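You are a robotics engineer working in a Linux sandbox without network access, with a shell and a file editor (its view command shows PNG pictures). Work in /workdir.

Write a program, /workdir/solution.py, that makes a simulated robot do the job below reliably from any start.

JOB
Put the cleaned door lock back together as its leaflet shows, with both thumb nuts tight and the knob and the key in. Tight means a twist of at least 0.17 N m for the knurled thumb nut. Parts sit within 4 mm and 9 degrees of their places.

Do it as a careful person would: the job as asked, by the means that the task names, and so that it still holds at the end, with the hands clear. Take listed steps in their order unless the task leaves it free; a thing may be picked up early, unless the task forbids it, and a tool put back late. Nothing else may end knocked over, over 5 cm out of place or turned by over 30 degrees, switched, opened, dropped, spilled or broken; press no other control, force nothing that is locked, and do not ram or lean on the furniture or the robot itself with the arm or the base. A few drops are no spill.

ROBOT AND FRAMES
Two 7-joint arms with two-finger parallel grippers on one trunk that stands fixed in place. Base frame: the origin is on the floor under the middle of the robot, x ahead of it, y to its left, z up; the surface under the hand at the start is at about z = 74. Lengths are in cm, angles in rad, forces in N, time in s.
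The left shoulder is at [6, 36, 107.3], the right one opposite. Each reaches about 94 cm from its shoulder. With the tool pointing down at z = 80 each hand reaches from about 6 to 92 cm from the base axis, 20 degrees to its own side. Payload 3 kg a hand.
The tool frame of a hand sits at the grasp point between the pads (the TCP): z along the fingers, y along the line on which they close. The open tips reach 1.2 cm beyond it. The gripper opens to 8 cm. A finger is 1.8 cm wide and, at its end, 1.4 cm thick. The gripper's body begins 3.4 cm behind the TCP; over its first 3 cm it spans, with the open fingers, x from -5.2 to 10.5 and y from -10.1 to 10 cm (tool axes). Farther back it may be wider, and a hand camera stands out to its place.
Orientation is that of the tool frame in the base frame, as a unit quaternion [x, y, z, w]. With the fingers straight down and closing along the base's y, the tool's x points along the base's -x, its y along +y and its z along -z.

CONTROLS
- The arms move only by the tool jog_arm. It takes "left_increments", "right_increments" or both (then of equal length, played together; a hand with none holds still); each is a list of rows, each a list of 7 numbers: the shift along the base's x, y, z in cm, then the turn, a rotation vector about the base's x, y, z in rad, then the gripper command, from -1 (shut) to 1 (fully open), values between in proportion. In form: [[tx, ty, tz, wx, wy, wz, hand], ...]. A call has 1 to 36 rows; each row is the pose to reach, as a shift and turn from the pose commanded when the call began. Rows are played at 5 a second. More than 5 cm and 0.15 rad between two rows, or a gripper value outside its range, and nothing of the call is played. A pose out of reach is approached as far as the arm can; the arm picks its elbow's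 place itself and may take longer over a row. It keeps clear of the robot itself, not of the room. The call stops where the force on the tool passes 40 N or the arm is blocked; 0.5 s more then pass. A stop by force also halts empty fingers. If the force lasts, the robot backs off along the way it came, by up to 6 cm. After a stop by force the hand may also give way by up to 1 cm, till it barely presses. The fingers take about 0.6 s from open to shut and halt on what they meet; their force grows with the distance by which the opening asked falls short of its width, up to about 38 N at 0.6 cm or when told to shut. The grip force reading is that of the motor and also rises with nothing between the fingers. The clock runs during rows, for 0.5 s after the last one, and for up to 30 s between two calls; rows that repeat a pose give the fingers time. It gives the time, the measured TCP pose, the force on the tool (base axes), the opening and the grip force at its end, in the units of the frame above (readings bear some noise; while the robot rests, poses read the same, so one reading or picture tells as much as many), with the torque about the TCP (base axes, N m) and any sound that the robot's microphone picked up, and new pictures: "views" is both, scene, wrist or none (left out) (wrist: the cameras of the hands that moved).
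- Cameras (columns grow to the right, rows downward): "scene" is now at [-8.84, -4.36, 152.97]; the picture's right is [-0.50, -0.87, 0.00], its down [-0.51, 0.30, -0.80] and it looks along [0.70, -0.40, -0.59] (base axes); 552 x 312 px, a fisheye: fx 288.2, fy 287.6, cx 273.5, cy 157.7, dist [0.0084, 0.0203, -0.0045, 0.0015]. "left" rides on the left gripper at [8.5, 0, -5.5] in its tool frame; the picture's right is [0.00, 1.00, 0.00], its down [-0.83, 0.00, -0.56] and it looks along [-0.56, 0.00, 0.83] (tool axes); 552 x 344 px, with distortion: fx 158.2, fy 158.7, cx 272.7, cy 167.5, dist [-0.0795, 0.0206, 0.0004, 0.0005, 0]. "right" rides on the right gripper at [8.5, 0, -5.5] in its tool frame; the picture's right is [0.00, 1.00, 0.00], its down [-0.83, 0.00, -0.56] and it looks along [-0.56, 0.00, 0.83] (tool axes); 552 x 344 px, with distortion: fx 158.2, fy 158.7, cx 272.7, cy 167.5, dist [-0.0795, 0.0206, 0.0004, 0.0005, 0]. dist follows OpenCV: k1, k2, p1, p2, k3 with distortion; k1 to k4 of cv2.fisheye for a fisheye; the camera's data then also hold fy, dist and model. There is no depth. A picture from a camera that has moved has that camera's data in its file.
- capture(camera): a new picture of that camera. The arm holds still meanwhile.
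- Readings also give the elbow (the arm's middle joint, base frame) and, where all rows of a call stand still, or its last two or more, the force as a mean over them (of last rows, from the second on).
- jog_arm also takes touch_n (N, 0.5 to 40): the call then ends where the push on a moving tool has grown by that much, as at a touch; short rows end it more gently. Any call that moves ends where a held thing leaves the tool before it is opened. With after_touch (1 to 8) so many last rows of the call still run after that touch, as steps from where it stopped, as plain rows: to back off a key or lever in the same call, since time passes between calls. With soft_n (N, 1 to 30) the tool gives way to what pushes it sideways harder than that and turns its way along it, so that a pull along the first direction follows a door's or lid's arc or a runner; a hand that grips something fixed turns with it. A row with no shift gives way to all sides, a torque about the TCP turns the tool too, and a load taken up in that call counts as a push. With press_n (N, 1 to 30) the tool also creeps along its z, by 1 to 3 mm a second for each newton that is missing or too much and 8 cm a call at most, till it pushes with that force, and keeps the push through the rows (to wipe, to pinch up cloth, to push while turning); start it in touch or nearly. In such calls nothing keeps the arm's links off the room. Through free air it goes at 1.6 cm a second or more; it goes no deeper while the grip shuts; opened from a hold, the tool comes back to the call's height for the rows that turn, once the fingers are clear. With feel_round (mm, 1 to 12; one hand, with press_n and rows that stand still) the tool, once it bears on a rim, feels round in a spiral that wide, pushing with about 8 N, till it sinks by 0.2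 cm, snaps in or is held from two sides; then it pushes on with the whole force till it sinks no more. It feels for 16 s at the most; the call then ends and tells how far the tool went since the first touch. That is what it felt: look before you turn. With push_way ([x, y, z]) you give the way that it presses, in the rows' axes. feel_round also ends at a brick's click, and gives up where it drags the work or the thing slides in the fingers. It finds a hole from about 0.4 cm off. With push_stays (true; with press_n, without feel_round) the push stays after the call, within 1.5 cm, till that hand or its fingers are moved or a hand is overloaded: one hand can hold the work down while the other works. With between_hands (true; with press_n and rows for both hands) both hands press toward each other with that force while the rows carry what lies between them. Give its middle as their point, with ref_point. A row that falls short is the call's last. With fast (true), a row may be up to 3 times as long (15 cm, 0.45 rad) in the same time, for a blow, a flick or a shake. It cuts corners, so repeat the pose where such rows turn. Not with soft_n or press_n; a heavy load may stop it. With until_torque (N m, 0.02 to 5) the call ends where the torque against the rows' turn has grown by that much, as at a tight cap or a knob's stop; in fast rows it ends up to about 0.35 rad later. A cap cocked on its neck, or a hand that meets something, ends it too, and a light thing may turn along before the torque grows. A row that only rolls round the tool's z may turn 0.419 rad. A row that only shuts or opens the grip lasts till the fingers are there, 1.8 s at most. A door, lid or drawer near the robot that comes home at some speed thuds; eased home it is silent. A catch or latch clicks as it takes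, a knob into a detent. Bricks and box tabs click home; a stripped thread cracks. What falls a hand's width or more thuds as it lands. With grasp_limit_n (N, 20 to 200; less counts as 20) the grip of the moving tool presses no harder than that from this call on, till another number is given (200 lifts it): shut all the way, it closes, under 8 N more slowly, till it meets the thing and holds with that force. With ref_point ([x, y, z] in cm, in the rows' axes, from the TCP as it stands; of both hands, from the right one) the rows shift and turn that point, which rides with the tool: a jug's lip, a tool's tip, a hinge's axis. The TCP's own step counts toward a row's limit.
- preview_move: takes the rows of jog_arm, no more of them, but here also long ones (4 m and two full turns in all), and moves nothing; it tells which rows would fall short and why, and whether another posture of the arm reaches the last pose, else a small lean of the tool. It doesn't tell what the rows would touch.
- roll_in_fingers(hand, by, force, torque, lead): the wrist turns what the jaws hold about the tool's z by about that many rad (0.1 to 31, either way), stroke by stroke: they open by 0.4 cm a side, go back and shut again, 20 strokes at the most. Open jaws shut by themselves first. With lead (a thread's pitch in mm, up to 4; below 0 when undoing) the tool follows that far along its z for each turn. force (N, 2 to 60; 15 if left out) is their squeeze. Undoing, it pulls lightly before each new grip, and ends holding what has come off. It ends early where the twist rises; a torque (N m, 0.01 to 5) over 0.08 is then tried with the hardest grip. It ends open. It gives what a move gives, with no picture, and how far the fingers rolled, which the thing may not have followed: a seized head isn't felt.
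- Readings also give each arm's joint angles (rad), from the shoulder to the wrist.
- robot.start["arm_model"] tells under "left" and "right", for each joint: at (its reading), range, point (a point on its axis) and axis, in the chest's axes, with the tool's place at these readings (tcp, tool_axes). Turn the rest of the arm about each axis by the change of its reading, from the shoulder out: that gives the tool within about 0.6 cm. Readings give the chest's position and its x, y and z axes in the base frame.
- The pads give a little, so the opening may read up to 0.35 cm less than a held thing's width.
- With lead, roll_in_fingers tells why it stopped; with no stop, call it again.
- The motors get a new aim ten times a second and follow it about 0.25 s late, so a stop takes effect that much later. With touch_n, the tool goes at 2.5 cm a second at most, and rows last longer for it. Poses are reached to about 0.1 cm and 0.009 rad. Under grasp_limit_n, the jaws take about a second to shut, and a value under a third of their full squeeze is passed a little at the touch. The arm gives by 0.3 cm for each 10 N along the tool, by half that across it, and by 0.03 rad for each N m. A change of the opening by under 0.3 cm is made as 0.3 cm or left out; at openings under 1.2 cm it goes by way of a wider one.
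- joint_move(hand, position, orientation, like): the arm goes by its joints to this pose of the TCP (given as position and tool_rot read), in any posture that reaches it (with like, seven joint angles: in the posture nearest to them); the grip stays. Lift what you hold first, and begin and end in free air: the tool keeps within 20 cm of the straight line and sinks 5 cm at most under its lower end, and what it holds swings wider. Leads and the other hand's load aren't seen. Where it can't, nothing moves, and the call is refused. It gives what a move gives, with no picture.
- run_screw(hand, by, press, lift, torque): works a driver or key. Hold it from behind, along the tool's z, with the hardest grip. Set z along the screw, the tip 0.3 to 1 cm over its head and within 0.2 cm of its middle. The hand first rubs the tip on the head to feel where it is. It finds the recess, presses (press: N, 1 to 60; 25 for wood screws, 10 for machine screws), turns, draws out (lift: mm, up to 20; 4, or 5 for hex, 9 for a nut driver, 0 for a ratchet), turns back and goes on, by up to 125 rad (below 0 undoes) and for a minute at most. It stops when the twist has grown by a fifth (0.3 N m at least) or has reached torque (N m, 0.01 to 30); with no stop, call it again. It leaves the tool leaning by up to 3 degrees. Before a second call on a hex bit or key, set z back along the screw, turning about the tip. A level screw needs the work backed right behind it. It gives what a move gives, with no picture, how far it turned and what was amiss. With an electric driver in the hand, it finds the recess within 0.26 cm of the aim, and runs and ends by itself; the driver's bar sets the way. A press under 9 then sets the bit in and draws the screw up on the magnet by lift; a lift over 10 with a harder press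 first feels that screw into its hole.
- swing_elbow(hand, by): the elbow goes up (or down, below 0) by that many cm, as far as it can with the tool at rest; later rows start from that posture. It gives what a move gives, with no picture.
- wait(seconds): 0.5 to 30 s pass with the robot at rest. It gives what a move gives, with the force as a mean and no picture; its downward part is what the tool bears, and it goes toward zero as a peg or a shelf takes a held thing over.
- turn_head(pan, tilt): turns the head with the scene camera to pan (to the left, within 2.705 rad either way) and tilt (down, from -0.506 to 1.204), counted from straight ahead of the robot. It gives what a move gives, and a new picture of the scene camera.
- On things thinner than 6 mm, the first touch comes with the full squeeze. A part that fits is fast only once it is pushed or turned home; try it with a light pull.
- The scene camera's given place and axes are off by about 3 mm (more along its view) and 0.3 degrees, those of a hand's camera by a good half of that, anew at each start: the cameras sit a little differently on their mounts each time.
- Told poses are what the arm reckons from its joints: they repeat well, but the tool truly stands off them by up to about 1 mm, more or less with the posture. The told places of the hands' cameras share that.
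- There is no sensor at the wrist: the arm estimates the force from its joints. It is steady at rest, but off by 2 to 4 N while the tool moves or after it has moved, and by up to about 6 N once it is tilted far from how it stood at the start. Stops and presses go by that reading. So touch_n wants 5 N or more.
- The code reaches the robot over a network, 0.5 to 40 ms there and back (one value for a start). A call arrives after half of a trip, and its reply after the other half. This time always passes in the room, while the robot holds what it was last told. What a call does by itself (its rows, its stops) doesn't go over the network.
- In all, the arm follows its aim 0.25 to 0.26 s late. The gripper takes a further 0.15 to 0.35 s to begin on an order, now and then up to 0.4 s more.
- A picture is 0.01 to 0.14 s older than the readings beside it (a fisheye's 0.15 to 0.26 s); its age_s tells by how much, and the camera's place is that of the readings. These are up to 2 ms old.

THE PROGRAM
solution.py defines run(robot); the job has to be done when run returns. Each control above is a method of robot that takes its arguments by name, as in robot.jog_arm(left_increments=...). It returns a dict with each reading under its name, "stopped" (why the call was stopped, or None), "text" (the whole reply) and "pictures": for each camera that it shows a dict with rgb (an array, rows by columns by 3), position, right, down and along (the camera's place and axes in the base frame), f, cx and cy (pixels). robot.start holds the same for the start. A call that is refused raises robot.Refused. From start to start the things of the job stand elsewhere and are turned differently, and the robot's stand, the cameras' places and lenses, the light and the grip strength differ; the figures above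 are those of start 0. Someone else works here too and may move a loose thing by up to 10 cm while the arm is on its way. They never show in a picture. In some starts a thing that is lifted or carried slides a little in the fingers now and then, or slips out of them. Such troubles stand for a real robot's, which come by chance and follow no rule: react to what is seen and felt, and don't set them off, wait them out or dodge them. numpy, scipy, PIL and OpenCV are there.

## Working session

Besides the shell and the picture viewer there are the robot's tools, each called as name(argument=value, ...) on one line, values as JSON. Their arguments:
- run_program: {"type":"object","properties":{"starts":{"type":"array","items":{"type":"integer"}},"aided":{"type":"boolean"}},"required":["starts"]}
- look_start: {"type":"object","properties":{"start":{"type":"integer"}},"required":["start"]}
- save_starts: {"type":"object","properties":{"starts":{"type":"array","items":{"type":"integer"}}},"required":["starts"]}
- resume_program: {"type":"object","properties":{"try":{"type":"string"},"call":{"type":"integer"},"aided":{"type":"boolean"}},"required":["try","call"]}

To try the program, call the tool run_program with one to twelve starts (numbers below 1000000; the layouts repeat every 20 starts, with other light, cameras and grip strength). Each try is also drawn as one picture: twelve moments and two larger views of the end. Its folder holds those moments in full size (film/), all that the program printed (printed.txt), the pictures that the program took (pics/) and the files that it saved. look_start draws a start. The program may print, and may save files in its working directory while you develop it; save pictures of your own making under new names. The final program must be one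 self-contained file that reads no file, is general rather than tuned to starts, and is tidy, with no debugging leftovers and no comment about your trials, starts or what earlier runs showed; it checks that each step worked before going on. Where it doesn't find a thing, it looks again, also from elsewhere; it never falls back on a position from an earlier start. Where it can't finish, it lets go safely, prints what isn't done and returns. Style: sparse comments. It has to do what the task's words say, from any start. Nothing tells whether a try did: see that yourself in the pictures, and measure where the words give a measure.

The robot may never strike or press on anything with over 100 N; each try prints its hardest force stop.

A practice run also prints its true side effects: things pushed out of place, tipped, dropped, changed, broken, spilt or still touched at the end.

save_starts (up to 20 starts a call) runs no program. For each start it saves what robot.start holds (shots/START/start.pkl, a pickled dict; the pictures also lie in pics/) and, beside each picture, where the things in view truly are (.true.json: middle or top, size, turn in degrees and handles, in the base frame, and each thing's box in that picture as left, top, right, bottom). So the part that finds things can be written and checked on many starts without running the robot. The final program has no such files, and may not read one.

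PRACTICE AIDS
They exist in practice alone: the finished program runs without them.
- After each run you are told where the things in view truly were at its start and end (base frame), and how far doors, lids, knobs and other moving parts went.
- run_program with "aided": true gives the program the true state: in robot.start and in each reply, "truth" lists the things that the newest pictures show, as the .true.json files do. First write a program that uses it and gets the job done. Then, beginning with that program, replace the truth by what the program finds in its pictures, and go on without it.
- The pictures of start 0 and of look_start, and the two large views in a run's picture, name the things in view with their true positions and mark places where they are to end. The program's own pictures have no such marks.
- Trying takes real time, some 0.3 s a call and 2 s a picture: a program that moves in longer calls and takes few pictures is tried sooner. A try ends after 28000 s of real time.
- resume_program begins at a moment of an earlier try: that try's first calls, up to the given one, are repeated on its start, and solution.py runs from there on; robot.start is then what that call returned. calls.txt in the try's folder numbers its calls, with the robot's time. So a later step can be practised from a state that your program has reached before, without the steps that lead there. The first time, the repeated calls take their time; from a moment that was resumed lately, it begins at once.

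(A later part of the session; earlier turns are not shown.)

```bash
cd /workdir && cat src/f_scene.py src/f_t_planner.py
```

```text
class Heights:
    """How high things stand over each spot of the table."""

    CELL, LOW, SIZE = 0.1, np.array([-52, -36]), (1040, 760)

    def __init__(self, values=None):
        self.values = np.full(self.SIZE, TABLE, np.float32) if values is None else values
        self.widened = {}

    @classmethod
    def cells(cls, points):
        cells = np.rint((points[..., :2] - cls.LOW) / cls.CELL).astype(int)
        return tuple(np.clip(cells[..., i], 0, cls.SIZE[i] - 1) for i in (0, 1))

    def adding(self, things):
        values = self.values.copy()
        for shape, pose in things:
            points = apply(pose, shape.shell)
            np.maximum.at(values, self.cells(points), np.float32(points[:, 2]))
        return Heights(values)

    def at(self, points, margin=0.0):
        if margin not in self.widened:
            disk = cv2.getStructuringElement(cv2.MORPH_ELLIPSE, (2 * round(abs(margin) / self.CELL) + 1,) * 2)
            self.widened[margin] = (cv2.dilate if margin > 0 else cv2.erode)(self.values, disk)
        return self.widened[margin][self.cells(points)]

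    def gap(self, points, margin=0.0):
        return (points[:, 2] - self.at(points, margin)).min()

    def gaps(self, piece, tools, openings, margin):
        points = hand_points()[piece]
        spread, wide, clear = (0, 0.25 + 2 * margin, 0.15 + margin) if piece == "body" else (0.5, margin, 0.05)
        local = points + spread * np.reshape(openings, (-1, 1, 1)) * np.sign(points) * Y
        placed = local @ tools[:, :3, :3].transpose(0, 2, 1) + tools[:, None, :3, 3]
        return (placed[..., 2] - self.at(placed, wide)).min(1) - clear

    def room(self, tool, opening, margin, fingers=True):
        """How far the hand could come down before it is too near to something."""
        return min(self.gaps(piece, tool[None], opening, margin)[0] for piece in (hand_points() if fingers else ["body"]))

    def fits(self, tools, openings, margin):
        """At which of many poses the hand has room."""
        free = np.ones(len(tools), bool)
        for piece in hand_points():
            free[free] = self.gaps(piece, tools[free], openings[free], margin) > 0
        return free


class Scene:
    """What lies where, in the board's frame. lock is the pose of the case, which stands loose."""

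    def __init__(self):
        self.parts, self.lock = lock_parts(), HOME
        self.bare = Heights()
        corners = Heights.cells(np.array([BOARD.low, BOARD.high]))
        self.bare.values[tuple(slice(low, high + 1) for low, high in corners)] = 0
        self.mark_surroundings(np.zeros(Heights.SIZE, bool))

    @property
    def loose(self):
        return [part for part in self.parts if not part.fitted]

    def named(self, name):
        return next(part for part in self.parts if part.name == name)

    def place(self, part):
        return self.lock @ part.place

    def things(self, *but):
        return [(CASE, self.lock)] + [(p.shape, p.pose) for p in self.parts if p.pose is not None and p not in but]

    def blockers(self, *but):
        return self.things(*but) + [(HOLDERS, HOME), (BOARD, HOME)]

    def heights(self, *but, hopeful=False):
        return (self.low_sided if hopeful else self.fixed).adding(self.things(*but))

    def move_lock(self, lock):
        for part in self.parts:
            if part.fitted:
                part.pose = lock @ inv(self.lock) @ part.pose
        self.lock = lock

    def mark_surroundings(self, around):
        """Things behind the board count as leaning back like the leaflet; those beside it as high or, in hope, as low."""
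        depth = cv2.distanceTransform(np.uint8(around), cv2.DIST_L2, 3) * Heights.CELL
        x, y = np.meshgrid(*[low + Heights.CELL * np.arange(size) for low, size in zip(Heights.LOW, Heights.SIZE)],
                           indexing="ij")
        behind = (y > BOARD.high[1]) & (np.abs(x) < BOARD.high[0] + 1)
        self.around = around
        self.by_leaflet = cv2.distanceTransform(np.uint8(~(around & behind)), cv2.DIST_L2, 3) * Heights.CELL < 1.6
        self.fixed, self.low_sided = (
            Heights(np.float32(np.where(around, np.where(behind, TABLE + 2.1 * depth, beside), self.bare.values)))
            .adding([(HOLDERS, HOME)]) for beside in (7.5, 2.0))

    def map_surroundings(self, views, cell=0.4):
        """Marks where large things cover the table beside and behind the board."""
        high = Heights.LOW + Heights.CELL * np.array(Heights.SIZE)
        hull = Hull(views, "table", np.r_[Heights.LOW, TABLE], np.r_[high, TABLE + 0.1], cell)
        x, y = hull.grid[:, :, 0, 0], hull.grid[:, :, 0, 1]
        covered = (hull.values[..., 0] < 0.03) & (y > BOARD.low[1] - 1)
        covered &= (np.abs(x) > BOARD.high[0] + 0.8) | (y > BOARD.high[1] + 0.8)
        covered = ndimage.binary_closing(np.pad(covered, 12, "edge"), np.ones((4, 4)))
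        covered = ndimage.binary_opening(covered, np.ones((12, 12)))[12:-12, 12:-12]
        self.mark_surroundings(cv2.resize(np.uint8(covered), Heights.SIZE[::-1], interpolation=cv2.INTER_NEAREST) > 0)

    def hull(self, part, views, low, high, cell, astray=False):
        """Where the part's material shows, known things aside. A part astray may lie in or on other things."""
        top = 4.0 + 3.4 * part.tall + 1.5 * astray
        hull = Hull(views, part.material, np.r_[low, TABLE], np.r_[high, top], cell, None if astray else part.shape)
        hull.values[self.by_leaflet[Heights.cells(hull.grid)]] = 0
        if astray:
            known = Heights().adding(self.things(part, *[p for p in self.parts if p.material != part.material])[1:])
            hull.values[hull.grid[..., 2] < known.at(hull.grid, 0.2)] = 0
        else:
            hull.values[Heights().adding(self.things(part)).at(hull.grid, 0.5) > TABLE + 0.01] = 0
        return hull

    def locate(self, part, views, hull, allowed, blockers, guesses=(), wide=False, astray=False):
        """The pose that explains the views best, and how well. A wide search spends only a few guesses on any one spot."""
        shape, rng, effort = part.shape, np.random.default_rng(0), 3 if astray else 1
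        solid = self.bare.adding([(HOLDERS, HOME), *self.things(*[p for p in self.parts if p.tall or not p.fitted])])

        def refined(pose, play=FREE):
            centre = apply(pose, shape.centre)
            seeing = [view for view in views if sample(view.unblocked, view.project(centre[None]))[0] > 0.5]
            seeing = sorted(seeing, key=lambda view: np.linalg.norm(view.eye - centre))[:6 if astray else 4]
            near = [(other, at) for other, at in blockers
                    if np.linalg.norm(apply(at, other.centre) - centre) < other.radius + shape.radius + 6]
            pose, support = fit(shape, pose, seeing, play, others=near, reaches=(5, 3.5, 2.5, 1.5, 1.5))
            pose, centre = part.righted(pose), apply(pose, shape.centre)
            skin, likely = apply(pose, shape.skin), part.on_stand(pose) or astray and self.sits(part, pose)
            sunk = max(0, -self.bare.gap(skin) - 0.15) + 3 * np.mean(skin[:, 2] < solid.at(skin, -0.3) - 0.4) * (not likely)
            colour = hull.match(shape, pose[None, :3, :3], centre[None])[0]
            top = apply(pose, shape.centre + shape.probes[0][np.argsort(shape.probes[1] @ pose[2, :3])[-50:]])
            shown = np.any([view.sees(top, near) for view in seeing], 0).mean()
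            barred = self.by_leaflet[Heights.cells(centre)] or not allowed(centre)
            return pose, support + 0.5 * colour + 0.15 * likely - sunk - 1.2 * max(0, 0.85 - shown) - barred

        guesses = [pose for pose in (*guesses, part.stand, self.place(part) if astray else None)
                   if pose is not None and allowed(apply(pose, shape.centre))]
        lifts = (0, 0.4, 1, 2.3) if astray else (0, 0, 1)
        for pose in hull.search(shape, self.bare.at, allowed, 800 if wide else 300 * effort, lifts, 0.3 + 0.3 * astray):
            if len(guesses) == (11 if wide else 9 * effort):
                break
            crowd = sum(np.linalg.norm(apply(pose - other, shape.centre)) < 5 for other in guesses)
            if not (wide and crowd > 3) and all(part.apart(pose, other) > 0.6 for other in guesses):
                guesses.append(pose)
        best = max(map(refined, guesses), key=SCORE)
        if part.tall and not part.on_stand(best[0]):
            best = max([best, *map(refined, hull.swivel(shape, best[0], Z * (shape.high[2] - 1.2)))], key=SCORE)
        for _ in range(6 * effort):
            twist = rng.normal(size=6) * np.repeat([0.25, min(0.3, 0.4 / shape.radius)], 3)
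            best = max(best, refined(twisted(best[0], twist, apply(best[0], shape.centre))), key=SCORE)
        for flip in (spins(axis, 2, shape.centre)[1] for axis in (X, Y)):
            best = max(best, refined(best[0] @ flip), key=SCORE)
        if angle(best[0][:3, 2], Z) < rad(14):
            level = twisted(best[0], np.r_[0, 0, 0, rotvec(aligning(best[0][:3, 2], Z))], apply(best[0], shape.centre))
            level = refined(level, UPRIGHT)
            ground = part.stand[2, 3] if part.on_stand(level[0]) else self.bare.at(apply(level[0], shape.skin)).max()
            if abs(level[0][2, 3] - ground) < 0.25:
                level = refined(shifted(level[0], Z * (ground - level[0][2, 3])), LEVEL)[0], level[1]
            best = level if level[1] > best[1] - (0.2 if shape in (KNOB, NUT) else 0.05) else best
        return best

    def survey(self, views, parts, sought=None):
        """Finds the parts anew in views of the whole board: large ones first, and of the small ones that sought."""
        for part in parts:
            part.pose, part.sure = None, False
        for part in sorted(parts, key=lambda p: (p.stand is None, -max(p.shape.radius, 2), p is not sought, -p.least)):
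            def allowed(points):
                free = ~self.around[Heights.cells(points)] & (self.bare.at(points, 9.0) > TABLE / 2)
                for spot in part.not_at:
                    free &= np.linalg.norm(points[..., :2] - spot[:2], axis=-1) > 1.5
                return free

            hull = self.hull(part, views, BOARD.low[:2] - 11, BOARD.high[:2] + 11, 0.3)
            part.pose, part.merit = self.locate(part, views, hull, allowed, self.blockers(part), wide=True)

    def inspect(self, part, views, astray=False):
        """The pose of a part near where it is thought to be, and how well that explains the views."""
        spot, reach = part.centre[:2], 7 if astray else 3

        def allowed(points):
            return np.linalg.norm(points[..., :2] - spot, axis=-1) < reach

        span = part.shape.radius + reach
        evidence = views, self.hull(part, views, spot - span, spot + span, 0.2, astray), allowed, self.blockers(part)
        pose, merit = self.locate(part, *evidence, [part.pose], astray=astray)
        if part.shape is SPRING and not astray and self.locate(self.named("first nut"), *evidence)[1] > merit:
            return pose, 0.0
        # In the keyhole the key's bit doesn't show, but it can lie only one way.
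        seen = apply(inv(self.place(part)) @ pose, [(0, 0, 0), (1, 0, 0)])
        if part.shape is KEY and np.linalg.norm(seen[0]) < 1 and seen[1, 0] < seen[0, 0]:
            pose = pose @ spins(Z, 2)[1]
        return pose, merit

    def gone(self, part, views):
        """Whether the views should show the part where it is thought to be, and don't."""
        points = part.shape.probes[0] + part.shape.centre
        points, shares = apply(part.pose, points[part.shape.paints(points)]), []
        for view in views:
            seen = view.sees(points, self.blockers())
            if seen.sum() >= 15 and np.linalg.norm(view.eye - part.centre) < 28:
                shares.append(sample(view.colours[part.material], view.project(points[seen])).mean())
        return bool(shares) and max(shares) < 0.12

    def follow_lock(self, views):
        """Finds the case again, where it was or elsewhere; tells whether it did."""
        def refined(guess, reaches=(5, 3, 2, 1.5)):
            others = [(p.shape, guess @ inv(self.lock) @ p.pose if p.fitted else p.pose) for p in self.parts if p.pose is not None]
            return fit(CASE, guess, views, LEVEL, others=others, reaches=reaches)

        def borne_out(lock):
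            things = [(CASE, lock)] + [(part.shape, lock @ part.place) for part in self.parts if part.fitted]
            return sum(fit(*thing, views, LEVEL / 30, others=[other for other in things if other is not thing])[1] for thing in things)

        best = refined(self.lock)
        if best[1] < 0.45:
            guesses = [guess for view in views for guess in case_guesses(view, 20, 4) if guess[:3, 0] @ self.lock[:3, 0] > 0]
            best = max([best] + [refined(guess, (9, 7, 5, 3, 2, 1.5)) for guess in guesses], key=SCORE)
        for _ in range(3):
            support = best[1]
            best = max([best] + [refined(best[0] @ frame(0.35 * way)) for way in (X, -X, Y, -Y)], key=SCORE)
            if best[1] < support + 0.01:
                break
        if best[1] > 0.25:
            far = np.abs(apply(best[0], CASE.corners) - apply(self.lock, CASE.corners)).max() > 2
            self.move_lock(max((best[0] @ spin for spin in spins(Z, 2)), key=borne_out) if far else best[0])
        return best[1] > 0.25

    def check_seat(self, part, views):
        """Finds how a part lies at its place; tells whether it sits there as it should."""
        place, others = self.place(part), self.blockers(part)
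        starts = [place @ frame(along * X) for along in ((0, 0.35, -0.35) if part.shape in (LATCH, DEAD_BOLT) else (0,))]
        level = max((fit(part.shape, start, views, LEVEL, others=others) for start in starts), key=SCORE)
        free = max((fit(part.shape, guess, views, others=others) for guess in (part.pose, level[0])), key=SCORE)
        pose, support = level if level[1] > min(0.45, free[1] - 0.05) else free
        if support > (0.4 if part.fitted else 0.25):
            part.pose = pose
        return support > 0.2 and self.sits(part, pose)

    def sits(self, part, pose):
        """Whether a pose is near enough to the part's place. The knob's heading doesn't show once it is in."""
        place, shape = self.place(part), part.shape
        off = apply(pose, shape.centre) - apply(place, shape.centre)
        turned = np.linalg.norm(twist_between(place, part.nearest(pose, place))[3:5 if shape is KNOB else 6])
        height, limit = (0.13, rad(2.5)) if shape is COVER else (0.3, rad(10 if shape.radius < 2.3 else 7))
        return np.hypot(*off[:2]) < 0.27 + 0.08 * part.tall and abs(off[2]) < height and turned < limit


@dataclass
class Move:
    """Take the part, which lies at pose, with this arm, grip and opening, and bring it to goal (None: into the lock)."""
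    part: Part
    arm: Arm
    pose: np.ndarray
    grip: np.record
    opening: float
    cost: float
    goal: np.ndarray = None


class Planner:
    """Chooses the next move for a part: straight in, else to where it can be gripped better, else a part in its way."""

    TIGHTNESS = ((0, 0.9, 0.5), (0.5, 0.5, 0.3), (1.8, 0.25, 0.1))

    def __init__(self, scene, right, left):
        self.scene, self.right, self.left = scene, right, left
        self.rng, self.doubts = np.random.default_rng(0), {}

    def distrust(self, move):
        """Makes moves like one that failed less welcome."""
        self.doubts.setdefault(move.part, []).append(move.pose @ move.grip.tool)

    @staticmethod
    def reaches(arm, tool):
        return all(arm.posture(pose) is not None for pose in (tool, shifted(tool, 3 * Z), tool @ frame(-2.2 * Z)))

    def picks(self, part, poses, grips, heights, arm):
        """The ways to take a part, which lies at any of the poses, the best first."""
        tools = (np.array(poses)[:, None] @ grips.tool).reshape(-1, 4, 4)
        lean = np.arccos(-np.clip(tools[:, 2, 2], -1, 1))
        costs = np.tile(grips.cost, len(poses)) + 2 * lean + arm.strain(tools)
        for failed in self.doubts.get(part, ()):
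            costs += 2 * np.exp(-np.sum((tools - failed) ** 2, (1, 2)))
        index = np.flatnonzero(lean < rad(55))
        index, (extra, slack, margin) = np.tile(index, 3), np.repeat(self.TIGHTNESS, len(index), 0).T
        costs, openings = costs[index] + extra, np.clip(grips.width[index % len(grips)] + 2 * slack, 1.3, 8)
        order = np.argsort(costs, kind="stable")
        for some in np.split(order, range(200, len(order), 1000)):
            for back, wide in itertools.product((0, 1, 2.2), np.unique(margin)):
                free = margin[some] != wide
                free[~free] = heights.fits(tools[index[some[~free]]] @ frame(-back * Z), openings[some[~free]], wide)
                some = some[free]
            for k in some:
                pose, grip = poses[index[k] // len(grips)], grips[index[k] % len(grips)]
                if part.allows(grip, openings[k]) and self.reaches(arm, tools[index[k]]):
                    yield Move(part, arm, pose, grip, openings[k], costs[k])

    def entries(self, part, place, heights, arm):
        """The grips with which the part can be set in at a place; those with room for the fingers, if there are any."""
        grips = part.grips[[heights.room(place @ grip.tool, 0, 0.2, fingers=False) > 0
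                            and self.reaches(arm, place @ grip.tool) for grip in part.grips]]
        grips.cost += 1.5 * arm.strain(place @ grips.tool)
        for margin, sunk in ((0.3, 0), (0.1, 0), (0, 0.25))[0 if len(part.grips) > 10 else 2:]:
            roomy = heights.fits(frame(sunk * Z) @ place @ grips.tool, np.maximum(1.5, grips.width + 0.5), margin)
            if roomy.any():
                return grips[roomy]
        return grips

    def set_downs(self, part, heights, away_from=()):
        """Upright poses on free spots of the board, the most open first."""
        def distance(blocked):
            return cv2.distanceTransform(np.uint8(~blocked), cv2.DIST_L2, 5) * Heights.CELL

        grid = np.stack(np.meshgrid(np.arange(-24, 25, 3.0), np.arange(-17, 12, 3.0), [0]), -1).reshape(-1, 3)
        free, low = (distance(blocked)[Heights.cells(grid)] for blocked in (np.abs(heights.values) > 0.1, heights.values > 4))
        merit = np.minimum(free, 5) + 0.3 * np.minimum(low, 12) - 0.03 * np.linalg.norm(grid - part.centre, axis=1)
        for point in away_from:
            merit -= np.maximum(0, 14 - np.linalg.norm((grid - point)[:, :2], axis=1))
        poses = [frame(grid[i] - turn(Z * yaw) @ part.shape.centre * [1, 1, 0], turn(Z * yaw))
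                 for i in np.argsort(-merit)[:10] for yaw in rad(self.rng.permutation(12) * 30)]
        footprints = [apply(pose, part.shape.skin) for pose in poses]
        return [pose for pose, points in zip(poses, footprints)
                if heights.at(points, 1.0).max() < 0.1 and heights.at(points).min() > -0.1]

    def overhangs(self, key, heights, count=100000):
        """Like set_downs, for a lying key whose bow is to jut over an edge, so that a leaning hand can take it."""
        resting = [(x, 0, z) for x in (-0.4, 0.4) for z in (0.2, 2.4, 4.4)] + [(-1, 0, 0.75)]
        jutting = [(x, 0, z) for x in (-1.4, 0, 1.4) for z in (5.1, 6.6)]
        spots = self.rng.uniform(BOARD.low, BOARD.high, (count, 3)) * [1, 1, 0]
        turns = Rotation.from_rotvec(Z * self.rng.uniform(0, 2 * np.pi, (count, 1))).as_matrix()
        under = heights.at(spots[:, None] + apply(self.laid(key, HOME, np.pi), resting + jutting) @ turns.transpose(0, 2, 1))
        under, beyond = np.split(under, [len(resting)], 1)
        good = np.flatnonzero((np.ptp(under, axis=1) < 0.12) & (under[:, 0] - beyond.max(1) > 0.8))
        return [frame(spots[i] + Z * under[i, 0], turns[i]) for i in good[np.argsort(-under[good, 0].round())]]

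    @staticmethod
    def laid(part, upright, tilt_left):
        """The part's pose over an upright one with so much of its present tilt left, just touching the ground."""
        righted = part.righted(part.pose)
        tilt = rotvec(aligning(Z, righted[:3, 2]))
        level = turn(-tilt) @ righted[:3, :3]
        axes = upright[:3, :3] @ level.T @ turn(unit(tilt) * min(tilt_left, np.linalg.norm(tilt))) @ level
        pose = frame(apply(upright, part.shape.centre) - axes @ part.shape.centre, axes) @ inv(righted) @ part.pose
        return shifted(pose, Z * (upright[2, 3] + 0.05 - apply(pose, part.shape.skin)[:, 2].min()))

    def staging(self, part, heights, goals, arm):
        """A move that lays the part down at one of the goals: upright if it can, on its side if it is upside down."""
        tilt = angle(part.righted(part.pose)[:3, 2], Z)
        levels = [(0, 0), (rad(12), 0.5), (rad(24), 1.5), (rad(32), 3)] * (not part.tall)
        levels += [(rad(90), 3)] * bool(tilt > rad(120)) + [(tilt, 8)] * bool(tilt > rad(30))
        if not levels or not goals:
            return None
        grips = part.carrying(self.rng)
        tools = np.array([self.laid(part, HOME, tilt_left) for tilt_left, _ in levels])[:, None] @ grips.holding
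        drops = np.maximum(0, 0.05 - lowest_of_hand(tools, grips.width + 1))
        extras = np.array(levels)[:, 1:] + 3 * drops + 99 * (drops > 0.4)
        grips.cost += extras.min(0)
        for move in itertools.islice(self.picks(part, [part.pose], grips[grips.cost < 99], heights, arm), 100):
            index = np.argmax(grips.cost == move.grip.cost)
            level = extras[:, index].argmin()
            for goal in goals:
                goal = shifted(self.laid(part, goal, levels[level][0]), Z * drops[level, index])
                tool = goal @ move.grip.holding
                if heights.room(tool, move.grip.width + 1, 0.3) > -0.1 and self.reaches(arm, tool):
                    return replace(move, goal=goal)
        return None

    def putting_down(self, part, in_hand, arm):
        """Where a held part can be laid down as it is."""
        heights = self.scene.heights(part)
        for goal in self.set_downs(part, heights):
            goal = self.laid(part, goal, np.pi)
            if heights.room(goal @ inv(in_hand), arm.width + 1, 0.3) > -0.4 and self.reaches(arm, goal @ inv(in_hand)):
                return goal
        raise Trouble(f"there is no room to put the {part.name} down")

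    def stowing(self, part, heights, arm):
        """A move that stands the key or the knob in its holder."""
        if not part.tall or part.on_stand(part.pose):
            return None
        grips = self.entries(part, part.stand, heights, arm)
        move = next(self.picks(part, [part.pose @ turned for turned in part.alike], grips, heights, arm), None)
        return move and replace(move, goal=part.stand)

    def fetching(self, part, ignored, hopeful):
        heights = self.scene.heights(part, *ignored, hopeful=hopeful)
        grips = self.entries(part, self.scene.place(part), heights, self.right)

        def direct(pose, turns):
            return next(self.picks(part, [pose @ turned for turned in turns], grips, heights, self.right), None)

        move = direct(part.pose, part.alike)
        if not len(grips) or move and move.cost < 3 + 3 * part.tall:
            return move
        upright = [turned for turned in part.alike if turned[2, 2] > 0.999]

        def handy(goal):
            if part.tall and part.pose[2, 2] < -0.5:
                return True
            onward = direct(self.laid(part, goal, np.pi) if part.tall else goal, upright)
            return onward and onward.cost < (8.5 if part.shape is KEY else 6)

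        @cache
        def goals():
            spots = self.overhangs(part, heights) if part.shape is KEY else self.set_downs(part, heights)
            return list(itertools.islice(filter(handy, spots[:300]), 30))

        for arm in (self.right, self.left):
            if not move or move.cost > 6:
                other = self.stowing(part, heights, arm) or self.staging(part, heights, goals(), arm)
                move = other if other and (not move or other.cost + 1 < move.cost) else move
        return move

    def clearing(self, other, part):
        heights = self.scene.heights(other)
        goals = self.set_downs(other, heights, [part.centre, self.scene.place(part)[:3, 3]])
        moves = (self.stowing(other, heights, arm) or self.staging(other, heights, goals, arm) for arm in (self.right, self.left))
        return next(filter(None, moves), None)

    def next_move(self, part):
        near = [other for other in self.scene.loose if other is not part and other.pose is not None
                and min(np.linalg.norm(other.centre - at) for at in (part.centre, self.scene.place(part)[:3, 3]))
                < other.shape.radius + (12 if other.tall else 6)]
        for hopeful in (False, True):
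            move = self.fetching(part, [], hopeful)
            if not move and near and self.fetching(part, near, hopeful):
                blocking = near
                for other in sorted(near, key=lambda other: (other.shape is not KEY, -np.linalg.norm(other.centre - part.centre))):
                    fewer = [one for one in blocking if one is not other]
                    blocking = fewer if fewer and self.fetching(part, fewer, hopeful) else blocking
                move = next(filter(None, (self.clearing(other, part) for other in blocking)), None)
            if move:
                return move
        raise Trouble(f"there is no room to take the {part.name}")
```

```bash
cd /workdir && cat src/g_worker.py
```

```text
# The ways to where the hands wait, in the base frame. The left one's keeps its elbow off the wall.
PARKING = {"left": [(48, 33, 112), (33, 34, 120)], "right": [(40, -52, 105)]}
TALLEST = 7.2


class Worker:
    """Moves one arm at a time about the scene, and looks with it, while the other waits aside."""

    def __init__(self, robot):
        self.scene, self.right, self.left = Scene(), Arm(robot, "right"), Arm(robot, "left")
        self.arm, self.held, self.in_hand, self.case_lost = self.right, None, None, False
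        self.rows = itertools.cycle([(-19, -6, 7), (-22, -2, 12), (-14, -2, 10)])

    def begin(self):
        for arm in (self.left, self.right):
            self.rise(arm)
        self.park(self.left)
        for spot in ((-5, 0, 31), (-5, -14, 31), (-5, 14, 31), (5, 0, 28), (-14, 0, 28)):
            self.arm.swing_to(camera_at(np.array(spot), 0, rad(15)))
            view = self.arm.look()
            fits = [fit(CASE, guess, [view], LEVEL, reaches=(5, 4, 3, 2, 1.5)) for guess in case_guesses(view, 45, 8)]
            lock, support = max(fits, key=SCORE, default=(HOME, 0))
            if support > 0.28:
                self.right.origin = self.left.origin = self.right.origin @ lock
                return self.calibrate()
        raise Trouble("the lock case is not to be seen")

    def rise(self, arm):
        arm.move(shifted(arm.aim, Z * max(0, 20 - arm.aim[2, 3])), step=4.5)

    def park(self, arm):
        self.rise(arm)
        for spot in PARKING[arm.side]:
            arm.swing_to(inv(arm.origin) @ frame(spot, tool_axes(0)))

    def use(self, arm):
        if arm is not self.arm:
            self.park(self.arm)
            self.arm = arm
            for spot in PARKING[arm.side][-2::-1]:
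                arm.swing_to(inv(arm.origin) @ frame(spot, tool_axes(0)))
            arm.swing_to(camera_at(np.array([0, -6, 28]), rad(90)))
        if not arm.calibrated:
            self.calibrate()

    def calibrate(self):
        """Finds the camera's seat and the lock's place from views all round, and its height by a touch on the rim."""
        arm, lock, views = self.arm, self.scene.lock, []
        for bearing, yaw in ((-50, -45), (10, 20), (50, 90), (130, 90), (180, 180), (240, 225)):
            pose = lock @ camera_at(Z * 14.3 - turn(Z * rad(bearing)) @ X * 6.5, rad(yaw))
            if arm.posture(pose) is not None and self.scene.heights().room(pose, 8, 0.8) > 0:
                self.travel(pose, 8)
                views.append(arm.look())
        if arm is self.right:
            calibrate(arm, views, lock, [])
            above = frame((0, CASE.low[1] + 0.2, RIM + 2.2), tool_axes(rad(90)))
            self.travel(above, 0)
            arm.move(shifted(above, -2 * Z), step=0.1, touch_n=5)
            arm.origin = shifted(arm.origin, Z * (arm.pose[2, 3] - RIM - TIPS - 0.03))
            self.left.origin = arm.origin
        if calibrate(arm, views, lock, self.scene.things()[1:]) < 0.3:
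            raise Trouble("the case doesn't look as it should")
        arm.calibrated = True

    def room(self, heights, tool):
        gap = heights.room(tool, self.arm.opening, 0.5)
        if self.held is None:
            return min(gap, tool[2, 3] - TALLEST - 0.3)
        points = apply(tool @ self.in_hand, self.held.shape.skin)
        return min(gap, heights.gap(points, 0.6) - 0.08 * self.held.shape.radius, points[:, 2].min() - 1.5)

    def travel(self, goal, opening=None):
        """Goes up, across and down, clear of everything; an empty hand takes the new opening once it is up."""
        arm, heights, step = self.arm, self.scene.heights(self.held), 4.5 if self.held is None else 2.5
        if self.held is None:
            arm.straighten(TALLEST)
        way = arm.way_to(goal, 0.8 * step)
        cruise = max(pose[2, 3] + 1.2 - self.room(heights, pose) for pose in way)
        way = [shifted(pose, Z * max(0, cruise - pose[2, 3])) for pose in way]
        stop = arm.move(way[0], step, rest=0) if way[0][2, 3] > arm.aim[2, 3] + 0.5 else None
        arm.opening = arm.opening if opening is None else opening
        way = [arm.aim] + way[1:] + [way[-1]]
        stop = stop or arm.follow([pose for a, b in zip(way, way[1:]) for pose in arm.line_to(b, step, a)])
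        if not stop and way[-1][2, 3] > goal[2, 3] + 0.01:
            stop = arm.move(goal, 0.5, touch_n=8) if goal[2, 3] < TALLEST else arm.move(goal, step)
        if stop:
            raise Trouble(f"the {arm.side} arm was stopped on its way: {stop}")

    def viewpoint(self, centre, whole, taken):
        """A pose from which to see the centre and, if may be, the whole round it, not at the bearings taken; and its bearing."""
        def pose_at(bearing, yaw, radius):
            return camera_at(np.r_[centre[:2], max(14.5, 2 * whole[:, 2].max())] - turn(Z * bearing) @ X * radius, yaw)

        def cost(option):
            bearing, yaw, radius = option
            crowding = sum(max(0, rad(80) - wrapped(bearing - other)) for other in taken)
            cut_off = max(0, ((centre - whole) @ turn(Z * yaw)[:, 0]).max() - radius * np.cos(bearing - yaw) - 2.8)
            effort = wrapped(yaw - facing) + 1.5 * self.arm.strain(pose_at(*option))
            return 4 * crowding + 0.6 * cut_off + effort - 0.1 * wrapped(bearing - yaw) + 0.4 * abs(radius - 8.5)

        heights, facing = self.scene.heights(), np.arctan2(*-self.arm.aim[1::-1, 0])
        options = [(yaw + aside, yaw, radius) for yaw in rad(np.arange(0, 360, 30))
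                   for aside in rad([-80, -55, -30, 0, 30, 55, 80]) for radius in (8.5, 5, 12)]
        for option in sorted(options, key=cost):
            pose = pose_at(*option)
            if heights.room(pose, 8, 0.6) > 0 and self.arm.posture(pose) is not None:
                return pose, option[0]
        raise Trouble("there is nowhere to look from")

    def look_round(self, centre, whole, taken):
        views = []
        for _ in range(3):
            pose, bearing = self.viewpoint(centre, whole, taken)
            self.travel(pose, 8)
            views.append(self.arm.look())
            taken.append(bearing)
        return views

    def survey(self, sought=None):
        """Looks the whole table over, each time from other spots, and finds the case and the loose parts anew."""
        self.use(self.right)
        scene, views = self.scene, []
        for y, way in zip(next(self.rows), (1, -1, 1)):
            if y > 0:
                scene.map_surroundings(views)
            for x in (-22 * way, 0, 22 * way):
                for back, yaw in itertools.product((0, 4, 8), (90, 120, 60, 150, 30)):
                    pose = camera_at(np.array([x - np.sign(x) * back, y, 22]), rad(yaw), rad(10))
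                    if scene.heights().room(pose, 8, 0.8) > 0.5 and self.arm.posture(pose) is not None:
                        self.travel(pose, 8)
                        views.append(self.arm.look())
                        break
        scene.map_surroundings(views)
        central = sorted(views, key=lambda view: np.linalg.norm(view.eye - scene.lock[:3, 3]))[:3]
        self.case_lost = False
        scene.follow_lock(central)
        scene.survey(views, [part for part in scene.loose if not part.sure or scene.gone(part, views)], sought)

    def find(self, part):
        """Makes sure from near by how a loose part lies, and that nothing round it has been moved."""
        self.use(self.right)
        scene = self.scene
        if part.pose is None:
            self.survey()
        for attempt in range(6):
            spot, whole, taken = part.centre, apply(part.pose, part.shape.corners), []
            views = self.look_round(spot, whole, taken)
            pose, merit = scene.inspect(part, views, part.astray)
            if merit < part.least + 0.05 and (part.astray or merit > 0.35):
                views += self.look_round(spot, whole, taken)
                pose, merit = max((scene.inspect(part, views, astray) for astray in (False, True)), key=SCORE)
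            if merit < part.least - 0.08 * part.astray:
                part.not_at = part.not_at[-2:] + [spot]
                self.survey(part)
                if attempt == (1 if part.astray else 3):
                    part.pose, part.astray = scene.lock @ frame(Z * RIM / 2 - part.shape.centre), True
                continue
            part.pose, part.merit = pose, merit
            part.sure = np.linalg.norm((part.centre - spot)[:2]) < 3
            if attempt == 0 and any(other.merit > other.least and scene.gone(other, views) for other in scene.loose):
                self.survey(part)
            if part.sure:
                part.not_at = []
                return
        raise Trouble(f"the {part.name} is not to be found")
```

```bash
cd /workdir && cat src/h_fitter.py
```

```text
# Doubts about a held part, in the tool's axes.
IN_FINGERS = np.array([0.03, 0.01, 0.003, 0.002, 0.004, 0.002])
ROUND_IN_FINGERS = {COVER: np.array([0.03, 0.01, 0.003, 0.004, 0.004, 0.015]),
                    KEY: np.array([0.03, 0.01, 0.003, 0.01, 0.004, 0.02]),
                    KNOB_STEM: np.array([0.02, 0.02, 0.03, 0.015, 0.01, 0.03])}
SLIDING = np.array([0.03, 0.01, 0.2, 0.003, 0.1, 0.003])
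ALONG_TABLE = np.array([0.1, 0.1, 1e-5, 1e-5, 1e-5, 0.01])
PADS = 0.35 * Z

# Where to try a part that doesn't go in: how far ahead and aside of the hand's camera, and how many degrees turned.
TRIES = [(0, 0, 0), (0.1, 0, 0), (-0.1, 0, 0), (0, 0.09, 0), (0, -0.09, 0), (0.2, 0, 0), (-0.2, 0, 0)]
BOLT_TRIES = [(0, 0, 0), (0, 0.1, 0), (0, -0.1, 0), (0.15, 0, 0), (-0.15, 0, 0), (0, 0.2, 0), (0, -0.2, 0)]
FELT_TRIES = [(0, 0, 0), (0, 0, 0), (0, 0, 1.2), (0, 0, -1.2)]
FELT_IN = (COVER, KEY, KNOB)

# The studs' lead in mm, the turn in rad that takes a nut down, and one that shows that it hasn't caught.
LEAD, THREAD, SPINNING = 1.0, 35, 60


def plumb(tool):
    """The tool's axes, in its own frame, pitched so that z points down."""
    return turn(Y * np.arctan2(-tool[2, 0], -tool[2, 2]))


class Fitter(Worker):
    """Picks the parts up and puts them in. gripped is the held part's pose in the tool frame, in_hand the same as last seen."""

    def __init__(self, robot):
        super().__init__(robot)
        self.planner = Planner(self.scene, self.right, self.left)
        self.gripped = self.lifted = None

    def grip(self, move):
        self.use(move.arm)
        arm, part, grip = move.arm, move.part, move.grip
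        self.travel(move.pose @ grip.tool @ frame(-2.2 * Z), move.opening)
        play = ALONG_TABLE / (10 if part.shape is SPRING else 1)
        pose, support = fit(part.shape, move.pose, [arm.look()], play, others=self.scene.blockers(part))
        part.sure = False
        if support < 0.12 or part.apart(pose, move.pose) > 0.5:
            raise Trouble(f"the {part.name} isn't where it was")
        tool = pose @ grip.tool
        arm.settle(tool @ frame(-2.2 * Z), 0.08)
        bias = np.clip((arm.aim - arm.pose)[:3, 3], -0.15, 0.15) * [1, 1, 0]
        way = [shifted(tool @ frame(-back * Z), bias) for back in (1.8, 1.5, 1.2, 0.95, 0.75, 0.55, 0.4, 0.25, 0.12, 0)]
        arm.follow(way, touch_n=7)
        if np.abs((inv(tool) @ arm.pose)[:3, 3]).max() > 0.35:
            raise Trouble(f"the fingers didn't get down to the {part.name}")
        arm.set_opening(0)
        if not -0.45 < arm.width - grip.width < 0.3 or arm.width < 0.2:
            raise Trouble(f"the grip on the {part.name} failed")
        self.gripped = self.in_hand = frame((inv(arm.pose) @ tool)[:3, 3] * [1, 0, 1]) @ inv(grip.holding)

    def step(self, tool, step, force=7):
        """Goes straight to a pose or to a touch on the way, with the part still in the fingers; tells whether it touched."""
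        stop = self.arm.move(tool, step, touch_n=force)
        if self.arm.width < 0.2 or "left the tool" in (stop or ""):
            raise Trouble(f"the {self.held.name} slipped out")
        return bool(stop)

    def lift(self, part):
        self.held, part.rolled = part, 0.0
        sunk = -self.scene.heights(part).gap(apply(part.pose, part.shape.skin), 0.3)
        if self.step(shifted(self.arm.aim, Z * max(1.6, sunk + 0.3)), 0.3, 15):
            raise Trouble(f"the {part.name} is caught")
        self.lifted = self.arm.aim
        self.check_hold()

    def in_fingers(self, view, shape, guess, play=None, reaches=(3, 2, 1.5, 1.5)):
        """Fits the held part, or a piece of it, in a view; returns its pose in the tool frame and the support for that."""
        tool = view.tool
        play = ROUND_IN_FINGERS.get(shape, IN_FINGERS) if play is None else play
        whole = [] if shape is self.held.shape else [(self.held.shape, tool @ guess)]
        pose, support = fit(shape, tool @ guess, [view], play, tool[:3, :3] @ plumb(tool), whole, reaches, apply(inv(guess), PADS))
        return inv(tool) @ pose, support

    def turned(self, degrees):
        return twisted(self.gripped, np.r_[0, 0, 0, rad(degrees)], PADS)

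    def check_hold(self, over_lock=False):
        """Finds the held part in a new picture, which it returns.

        Thin parts are hard to make out against the dark lock, and the spring's coils would pass for a slide.
        """
        part, shape, view = self.held, self.held.shape, self.arm.look()
        if shape is KNOB and not over_lock:
            self.square_up(view)
        yaws = (0, 2, -2, 4, -4) if shape is COVER else (0,)
        self.in_hand, support = max((self.in_fingers(view, shape, self.turned(Z * yaw)) for yaw in yaws), key=SCORE)
        if shape is SPRING:
            return view
        slides = [shifted(self.gripped, down * plumb(view.tool)[:, 2]) for down in (0, 0.5)]
        slides += [self.turned(Y * pitch) for pitch in (10, -10, 22, -22)]
        slid, better = max((self.in_fingers(view, shape, slide, SLIDING, (6, 4, 3, 2, 1.5, 1.5)) for slide in slides), key=SCORE)
        margin = 0.22 if part.tall and over_lock else 0.12
        if better > max(support, 0.23) + margin and part.apart(slid, self.gripped) > 0.35:
            pivot = np.linalg.norm(twist_between(self.gripped, slid)[3:])
            self.gripped = self.in_hand = slid
            if pivot > rad(16) or shape is NUT:
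                raise Trouble(f"the {part.name} has slid in the fingers")
        elif max(support, better) < 0.18:
            raise Trouble(f"the {part.name} is not in the fingers as it was taken")
        return view

    def square_up(self, view):
        """Finds the lean and heading of the held knob's spindle, as its ball may turn in the fingers."""
        guesses = [self.turned((roll, pitch, 0)) @ frame(axes=turn(Z * rad(spin)))
                   for roll in (0, 3, -3, 6, -6, 9, -9) for pitch in (0, 6, -6, 12, -12) for spin in (0, 22, -22, 45)]
        fits = [self.in_fingers(view, KNOB_STEM, guess, reaches=(2.5, 1.5, 1.5)) for guess in guesses]
        pose, support = max(fits, key=lambda found: found[1] - 0.1 * self.held.apart(found[0], self.gripped))
        if support > max(0.5, fits[0][1] + 0.14):
            self.gripped = pose

    def check_case(self, view):
        """Follows the case in a view past the held part."""
        scene, part = self.scene, self.held
        others = scene.things(part)[1:] + [(part.shape, view.tool @ self.in_hand)]
        lock, support = fit(CASE, scene.lock, [view], ALONG_TABLE / 5, others=others, reaches=(2.5, 1.5, 1.5))
        if support < 0.3 and part.shape is not COVER:
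            lock, support = fit(CASE, scene.lock, [view], LEVEL, others=others, reaches=(8, 5, 3, 2, 1.5))
        if support > 0.25:
            scene.move_lock(lock)
        elif part.shape is not COVER:
            self.case_lost = True
            raise Trouble("the case isn't where it was")

    def target(self, part):
        """A part's place, suited to how its neighbours lie."""
        scene = self.scene
        place, follower = scene.place(part), scene.named("follower")
        if part.shape is KNOB:
            return place @ frame(axes=turn(Z * twist_between(place, follower.nearest(follower.pose, place))[5] / 2))
        return place

    def insert(self, part, in_lock):
        """Sets the held part in at its place in the lock or in its holder."""
        arm, shape = self.arm, part.shape
        depth = 0.35 + (part.entry - part.place[2, 3] if in_lock else HOLDERS.high[2] - part.stand[2, 3])
        seat, leeway = {NUT: (0.37, 0.85), SPRING: (-0.12, 0.42)}.get(shape, (-0.12, 0.9 if part.tall else 0.35))

        def tool_at(height, ahead=0, aside=0, yaw=0, along=0):
            place = self.target(part) if in_lock else part.stand
            tool = place @ frame((along, 0, height), turn(Z * rad(yaw))) @ inv(self.in_hand)
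            return shifted(tool, unit(np.cross(tool[:3, 1], -Z)) * ahead + tool[:3, 1] * aside)

        def aim():
            view = self.check_hold(over_lock=True)
            if in_lock:
                self.check_case(view)

        tries = FELT_TRIES if shape in FELT_IN else BOLT_TRIES if shape in (DEAD_BOLT, LATCH) else TRIES
        short = -0.45 * (shape is SPRING)
        for attempt, offset in enumerate(tries):
            if attempt and part.tall:
                self.travel(self.lifted)
                self.check_hold()
            if not attempt or part.tall:
                self.travel(tool_at(max(depth + 0.7, 3.2), along=short))
                aim()
                self.step(tool_at(depth, along=short), 0.3)
            aim()
            arm.settle(tool_at(depth, *offset, along=short))
            above = arm.aim
            if shape is SPRING:
                # With one end brought against the case's wall, the other is clear of the latch.
                arm.follow([shifted(above, self.scene.lock[:3, 0] * (along - short)) for along in (-0.2, 0, 0.15, 0.28, 0.28, 0.15, 0.07)])
            if self.lower(part, tool_at(seat)[2, 3], leeway - seat):
                return
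            if shape is SPRING:
                self.step(shifted(arm.aim, 2.5 * Z), 0.4, 20)
                break
            self.step(shifted(arm.aim, Z * (above - arm.aim)[2, 3]), 0.4, 20)
        raise Trouble(f"the {part.name} doesn't go in")

    def lower(self, part, floor, leeway):
        """Lowers the tool toward a height, feeling for the way past edges; tells whether it came within leeway of it."""
        arm = self.arm
        for _ in range(4):
            self.step(shifted(arm.aim, Z * (floor - arm.aim[2, 3])), 0.09, 9)
            if arm.pose[2, 3] < floor + leeway:
                if part.shape is COVER:
                    self.rock(floor - 0.2)
                return True
            if part.shape is KNOB and self.turn_in() or part.shape in FELT_IN and self.feel_in():
                continue
            break
        return False

    def feel_in(self):
        """Rubs the held part round on what it bears on; tells whether it sank."""
        arm, level = self.arm, self.arm.pose[2, 3]
        arm.follow([arm.aim] * 2, press_n=8, feel_round=6, push_way=[0, 0, -1])
        arm.commanded = arm.told
        return arm.pose[2, 3] < level - 0.15

    def turn_in(self):
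        """If the knob's spindle stands on the follower, turns it to and fro till it sinks; tells whether it did."""
        arm, heights = self.arm, self.scene.heights(self.held)
        start, tip = arm.aim, (arm.pose @ self.in_hand)[:3, 3]
        if not 1.3 < tip[2] < 2.9 or np.linalg.norm((tip - self.scene.place(self.held)[:3, 3])[:2]) > 1:
            return False
        for by in (0, 12, -12, -24, 24, 36, -36, -46, 46, 0):
            tool = twisted(start, np.r_[-0.3 * Z, Z * rad(by)], tip)
            if heights.room(tool, arm.width, 0.1) > 0:
                arm.move(tool)
                if arm.pose[2, 3] < start[2, 3] - 0.15:
                    return True
        return False

    def rock(self, floor):
        """Presses the cover down and turns it a little each way, so that no corner stays on the rim."""
        arm = self.arm
        pressed, middle = shifted(arm.aim, Z * (floor - arm.aim[2, 3])), self.scene.lock[:3, 3]
        phases = np.linspace(0, 2 * np.pi, 17)
        twists = np.c_[0.12 * np.sin(2 * phases), 0.12 * np.sin(3 * phases), np.outer(rad(1.5) * np.sin(phases), [0, 0, 0, 1])]
        arm.follow([twisted(pressed, twist, middle) for twist in twists])

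    def set_down(self, goal):
        tool = goal @ inv(self.in_hand)
        self.travel(shifted(tool, 1.2 * Z))
        self.step(tool, 0.1, 6)

    def let_go(self, part, slack):
        arm = self.arm
        part.pose, self.held = arm.pose @ self.in_hand, None
        arm.set_opening(max(1.5, arm.width + 0.1 + 2 * slack))
        arm.move(arm.aim @ frame(-2.5 * Z), step=0.5, rest=0)

    def tighten(self, nut):
        """Runs the nut between the fingers down its stud till it resists for good, and turns it tight; tells whether it is."""
        self.held, resisted = None, False
        for _ in range(10):
            stop, rolled = self.arm.roll(by=30, torque=0.25 if nut.rolled < 0.85 * THREAD else 0.15, lead=LEAD)
            nut.rolled += rolled
            if stop and "torque" not in stop or nut.rolled > SPINNING and rolled > 11:
                return False
            if stop and resisted and rolled < 0.4 or nut.rolled > 1.3 * THREAD and rolled < 11:
                return self.bear_down(nut)
            resisted = bool(stop)
        return False

    def bear_down(self, nut, stroke=1.3):
        """Turns the nut on with the fingertips pressed on its top, which twists it harder than the jaws can.

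        Tells whether it did so with the nut down on the cover.
        """
        arm = self.arm
        arm.move(shifted(arm.aim, 2.2 * Z), 0.5)
        under = frame(np.r_[arm.pose[:2, 3], nut.place[2, 3]])
        under, _ = fit(NUT, under, [arm.look()], ALONG_TABLE, others=self.scene.blockers(nut))
        back = turn(Z * min(0, arm.limits[6, 1] - 0.2 - stroke - arm.joints[6]))
        top = frame(apply(under, Z * (NUT.high[2] + TIPS)), aligning(arm.aim[:3, 2], -Z) @ arm.aim[:3, :3] @ back)
        arm.set_opening(1.3)
        arm.settle(shifted(top, 0.8 * Z))
        done = not arm.move(shifted(arm.aim, -1.9 * Z), 0.25) and arm.pose[2, 3] < top[2, 3] + 0.2 and arm.force[2] > 14
        done = done and not arm.move(arm.aim @ frame(axes=turn(Z * stroke)))
        arm.move(shifted(arm.aim, Z * (top[2, 3] + 0.8 - arm.aim[2, 3])), 0.5, rest=0)
        self.in_hand = inv(arm.pose) @ under
        return done

    def verify(self, part):
        """Looks whether the part sits in its place, and how the others do; in doubt, it looks again from other sides."""
        scene, views, taken, amiss = self.scene, [], [], [part]
        shut = part.shape is COVER or scene.named("cover").fitted
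        others = [other for other in scene.parts if other.fitted and other is not part and (other.tall or not shut)]
        for _ in range(2):
            views += self.look_round(apply(scene.place(amiss[0]), amiss[0].shape.centre), apply(scene.lock, CASE.corners), taken)
            self.case_lost = not scene.follow_lock(views)
            if not self.case_lost:
                amiss = [one for one in (*others, part) if not scene.check_seat(one, views) and (one.tall or one is part)]
            if not amiss:
                break
        for one in amiss:
            one.fitted = one.fitted and one is part
        return part not in amiss

    def draw_latch(self, look):
        """Slides the latch out to its place if it lies so far in that the spring has no room behind it."""
        scene, arm, latch = self.scene, self.right, self.scene.named("latch")
        if look:
            self.verify(latch)
        move = (inv(scene.place(latch)) @ latch.pose)[0, 3] > 0.17 and self.planner.fetching(latch, [], True)
        if move and move.goal is None:
            latch.pose = scene.place(latch)
            self.grip(move)
            arm.settle(shifted(arm.aim, (latch.pose - arm.pose @ self.in_hand)[:3, 3] * [1, 1, 0]))
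            self.let_go(latch, 0.22)
            self.verify(latch)

    def carry_out(self, move):
        part = move.part
        on_stud = 0 < part.rolled < SPINNING and np.abs((move.pose - self.scene.place(part))[:3, 3] / [0.4, 0.4, 0.9]).max() < 1
        self.grip(move)
        part.astray = move.goal is None
        if not on_stud:
            self.lift(part)
        if move.goal is None:
            if not on_stud:
                self.insert(part, True)
            fast = part.shape is not NUT or self.tighten(part)
            self.let_go(part, 0.22 + 0.6 * (part.entry > 2.3))
            part.fitted = self.verify(part) and fast
        elif move.goal is part.stand:
            self.insert(part, False)
            self.let_go(part, 0.8)
        else:
            self.set_down(move.goal)
            self.let_go(part, 0.5)

    def put_back(self, part):
        part.pose = self.arm.pose @ self.in_hand
        if part.tall and part.pose[2, 2] > 0.5:
            try:
                self.insert(part, False)
                return self.let_go(part, 0.8)
            except Trouble as trouble:
                print(trouble)
        if self.arm.width > 0.2:
            self.set_down(self.planner.putting_down(part, self.in_hand, self.arm))
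            self.let_go(part, 0.6)

    def recover(self):
        """Lays down what the hand still holds, and gets the hand clear."""
        arm, part = self.arm, self.held
        for _ in range(2):
            if self.held is not None:
                arm.set_opening(0)
            if self.held is not None and arm.width > 0.2:
                try:
                    self.put_back(part)
                except Trouble as trouble:
                    print(trouble)
        if self.held is not None:
            pose = arm.pose @ self.in_hand
            if arm.width > 0.2:
                arm.move(shifted(arm.aim, -Z * (pose[2, 3] + 2)), 0.3, touch_n=6)
            part.pose, part.astray, self.held = shifted(pose, Z * (RIM * part.tall - pose[2, 3])), True, None
        if arm.aim[2, 3] < TALLEST or arm.opening == 0:
            arm.set_opening(max(arm.opening, arm.width + 0.6 * (arm.width > 0.2)))
            arm.move(arm.aim @ frame(-2.5 * Z), step=0.5)

    def advance(self, part):
        """Does the next thing that brings a part nearer to its place."""
        if not self.right.calibrated:
            self.begin()
        if self.case_lost:
            self.survey()
        for other in self.scene.loose:
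            if not other.sure and (other.astray or other is part):
                self.find(other)
        if part.astray and part.shape is not NUT and self.scene.sits(part, part.pose):
            part.fitted = True
            return
        if part.shape is SPRING:
            self.draw_latch(look=part.astray)
        move = self.planner.next_move(part)
        if not move.part.sure:
            return self.find(move.part)
        try:
            self.carry_out(move)
        except Trouble:
            self.planner.distrust(move)
            raise

    def install(self, part):
        for _ in range(14):
            try:
                self.advance(part)
            except (Trouble, ValueError) as trouble:
                print(trouble)
                part.sure = False
                self.recover()
            if part.fitted:
                return
        raise Trouble(f"giving up on the {part.name}")

    def withdraw(self):
        for _ in range(2):
            try:
                return self.park(self.arm)
            except Trouble as trouble:
                print(trouble)


def run(robot):
    fitter = Fitter(robot)
    scene = fitter.scene
    try:
        for _ in range(len(scene.parts) + 2):
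            if scene.loose:
                fitter.install(scene.loose[0])
    except Trouble as trouble:
        print(trouble)
    fitter.withdraw()
    print(f"Not done: {', '.join(part.name for part in scene.loose)}." if scene.loose else "The lock is together.")
```

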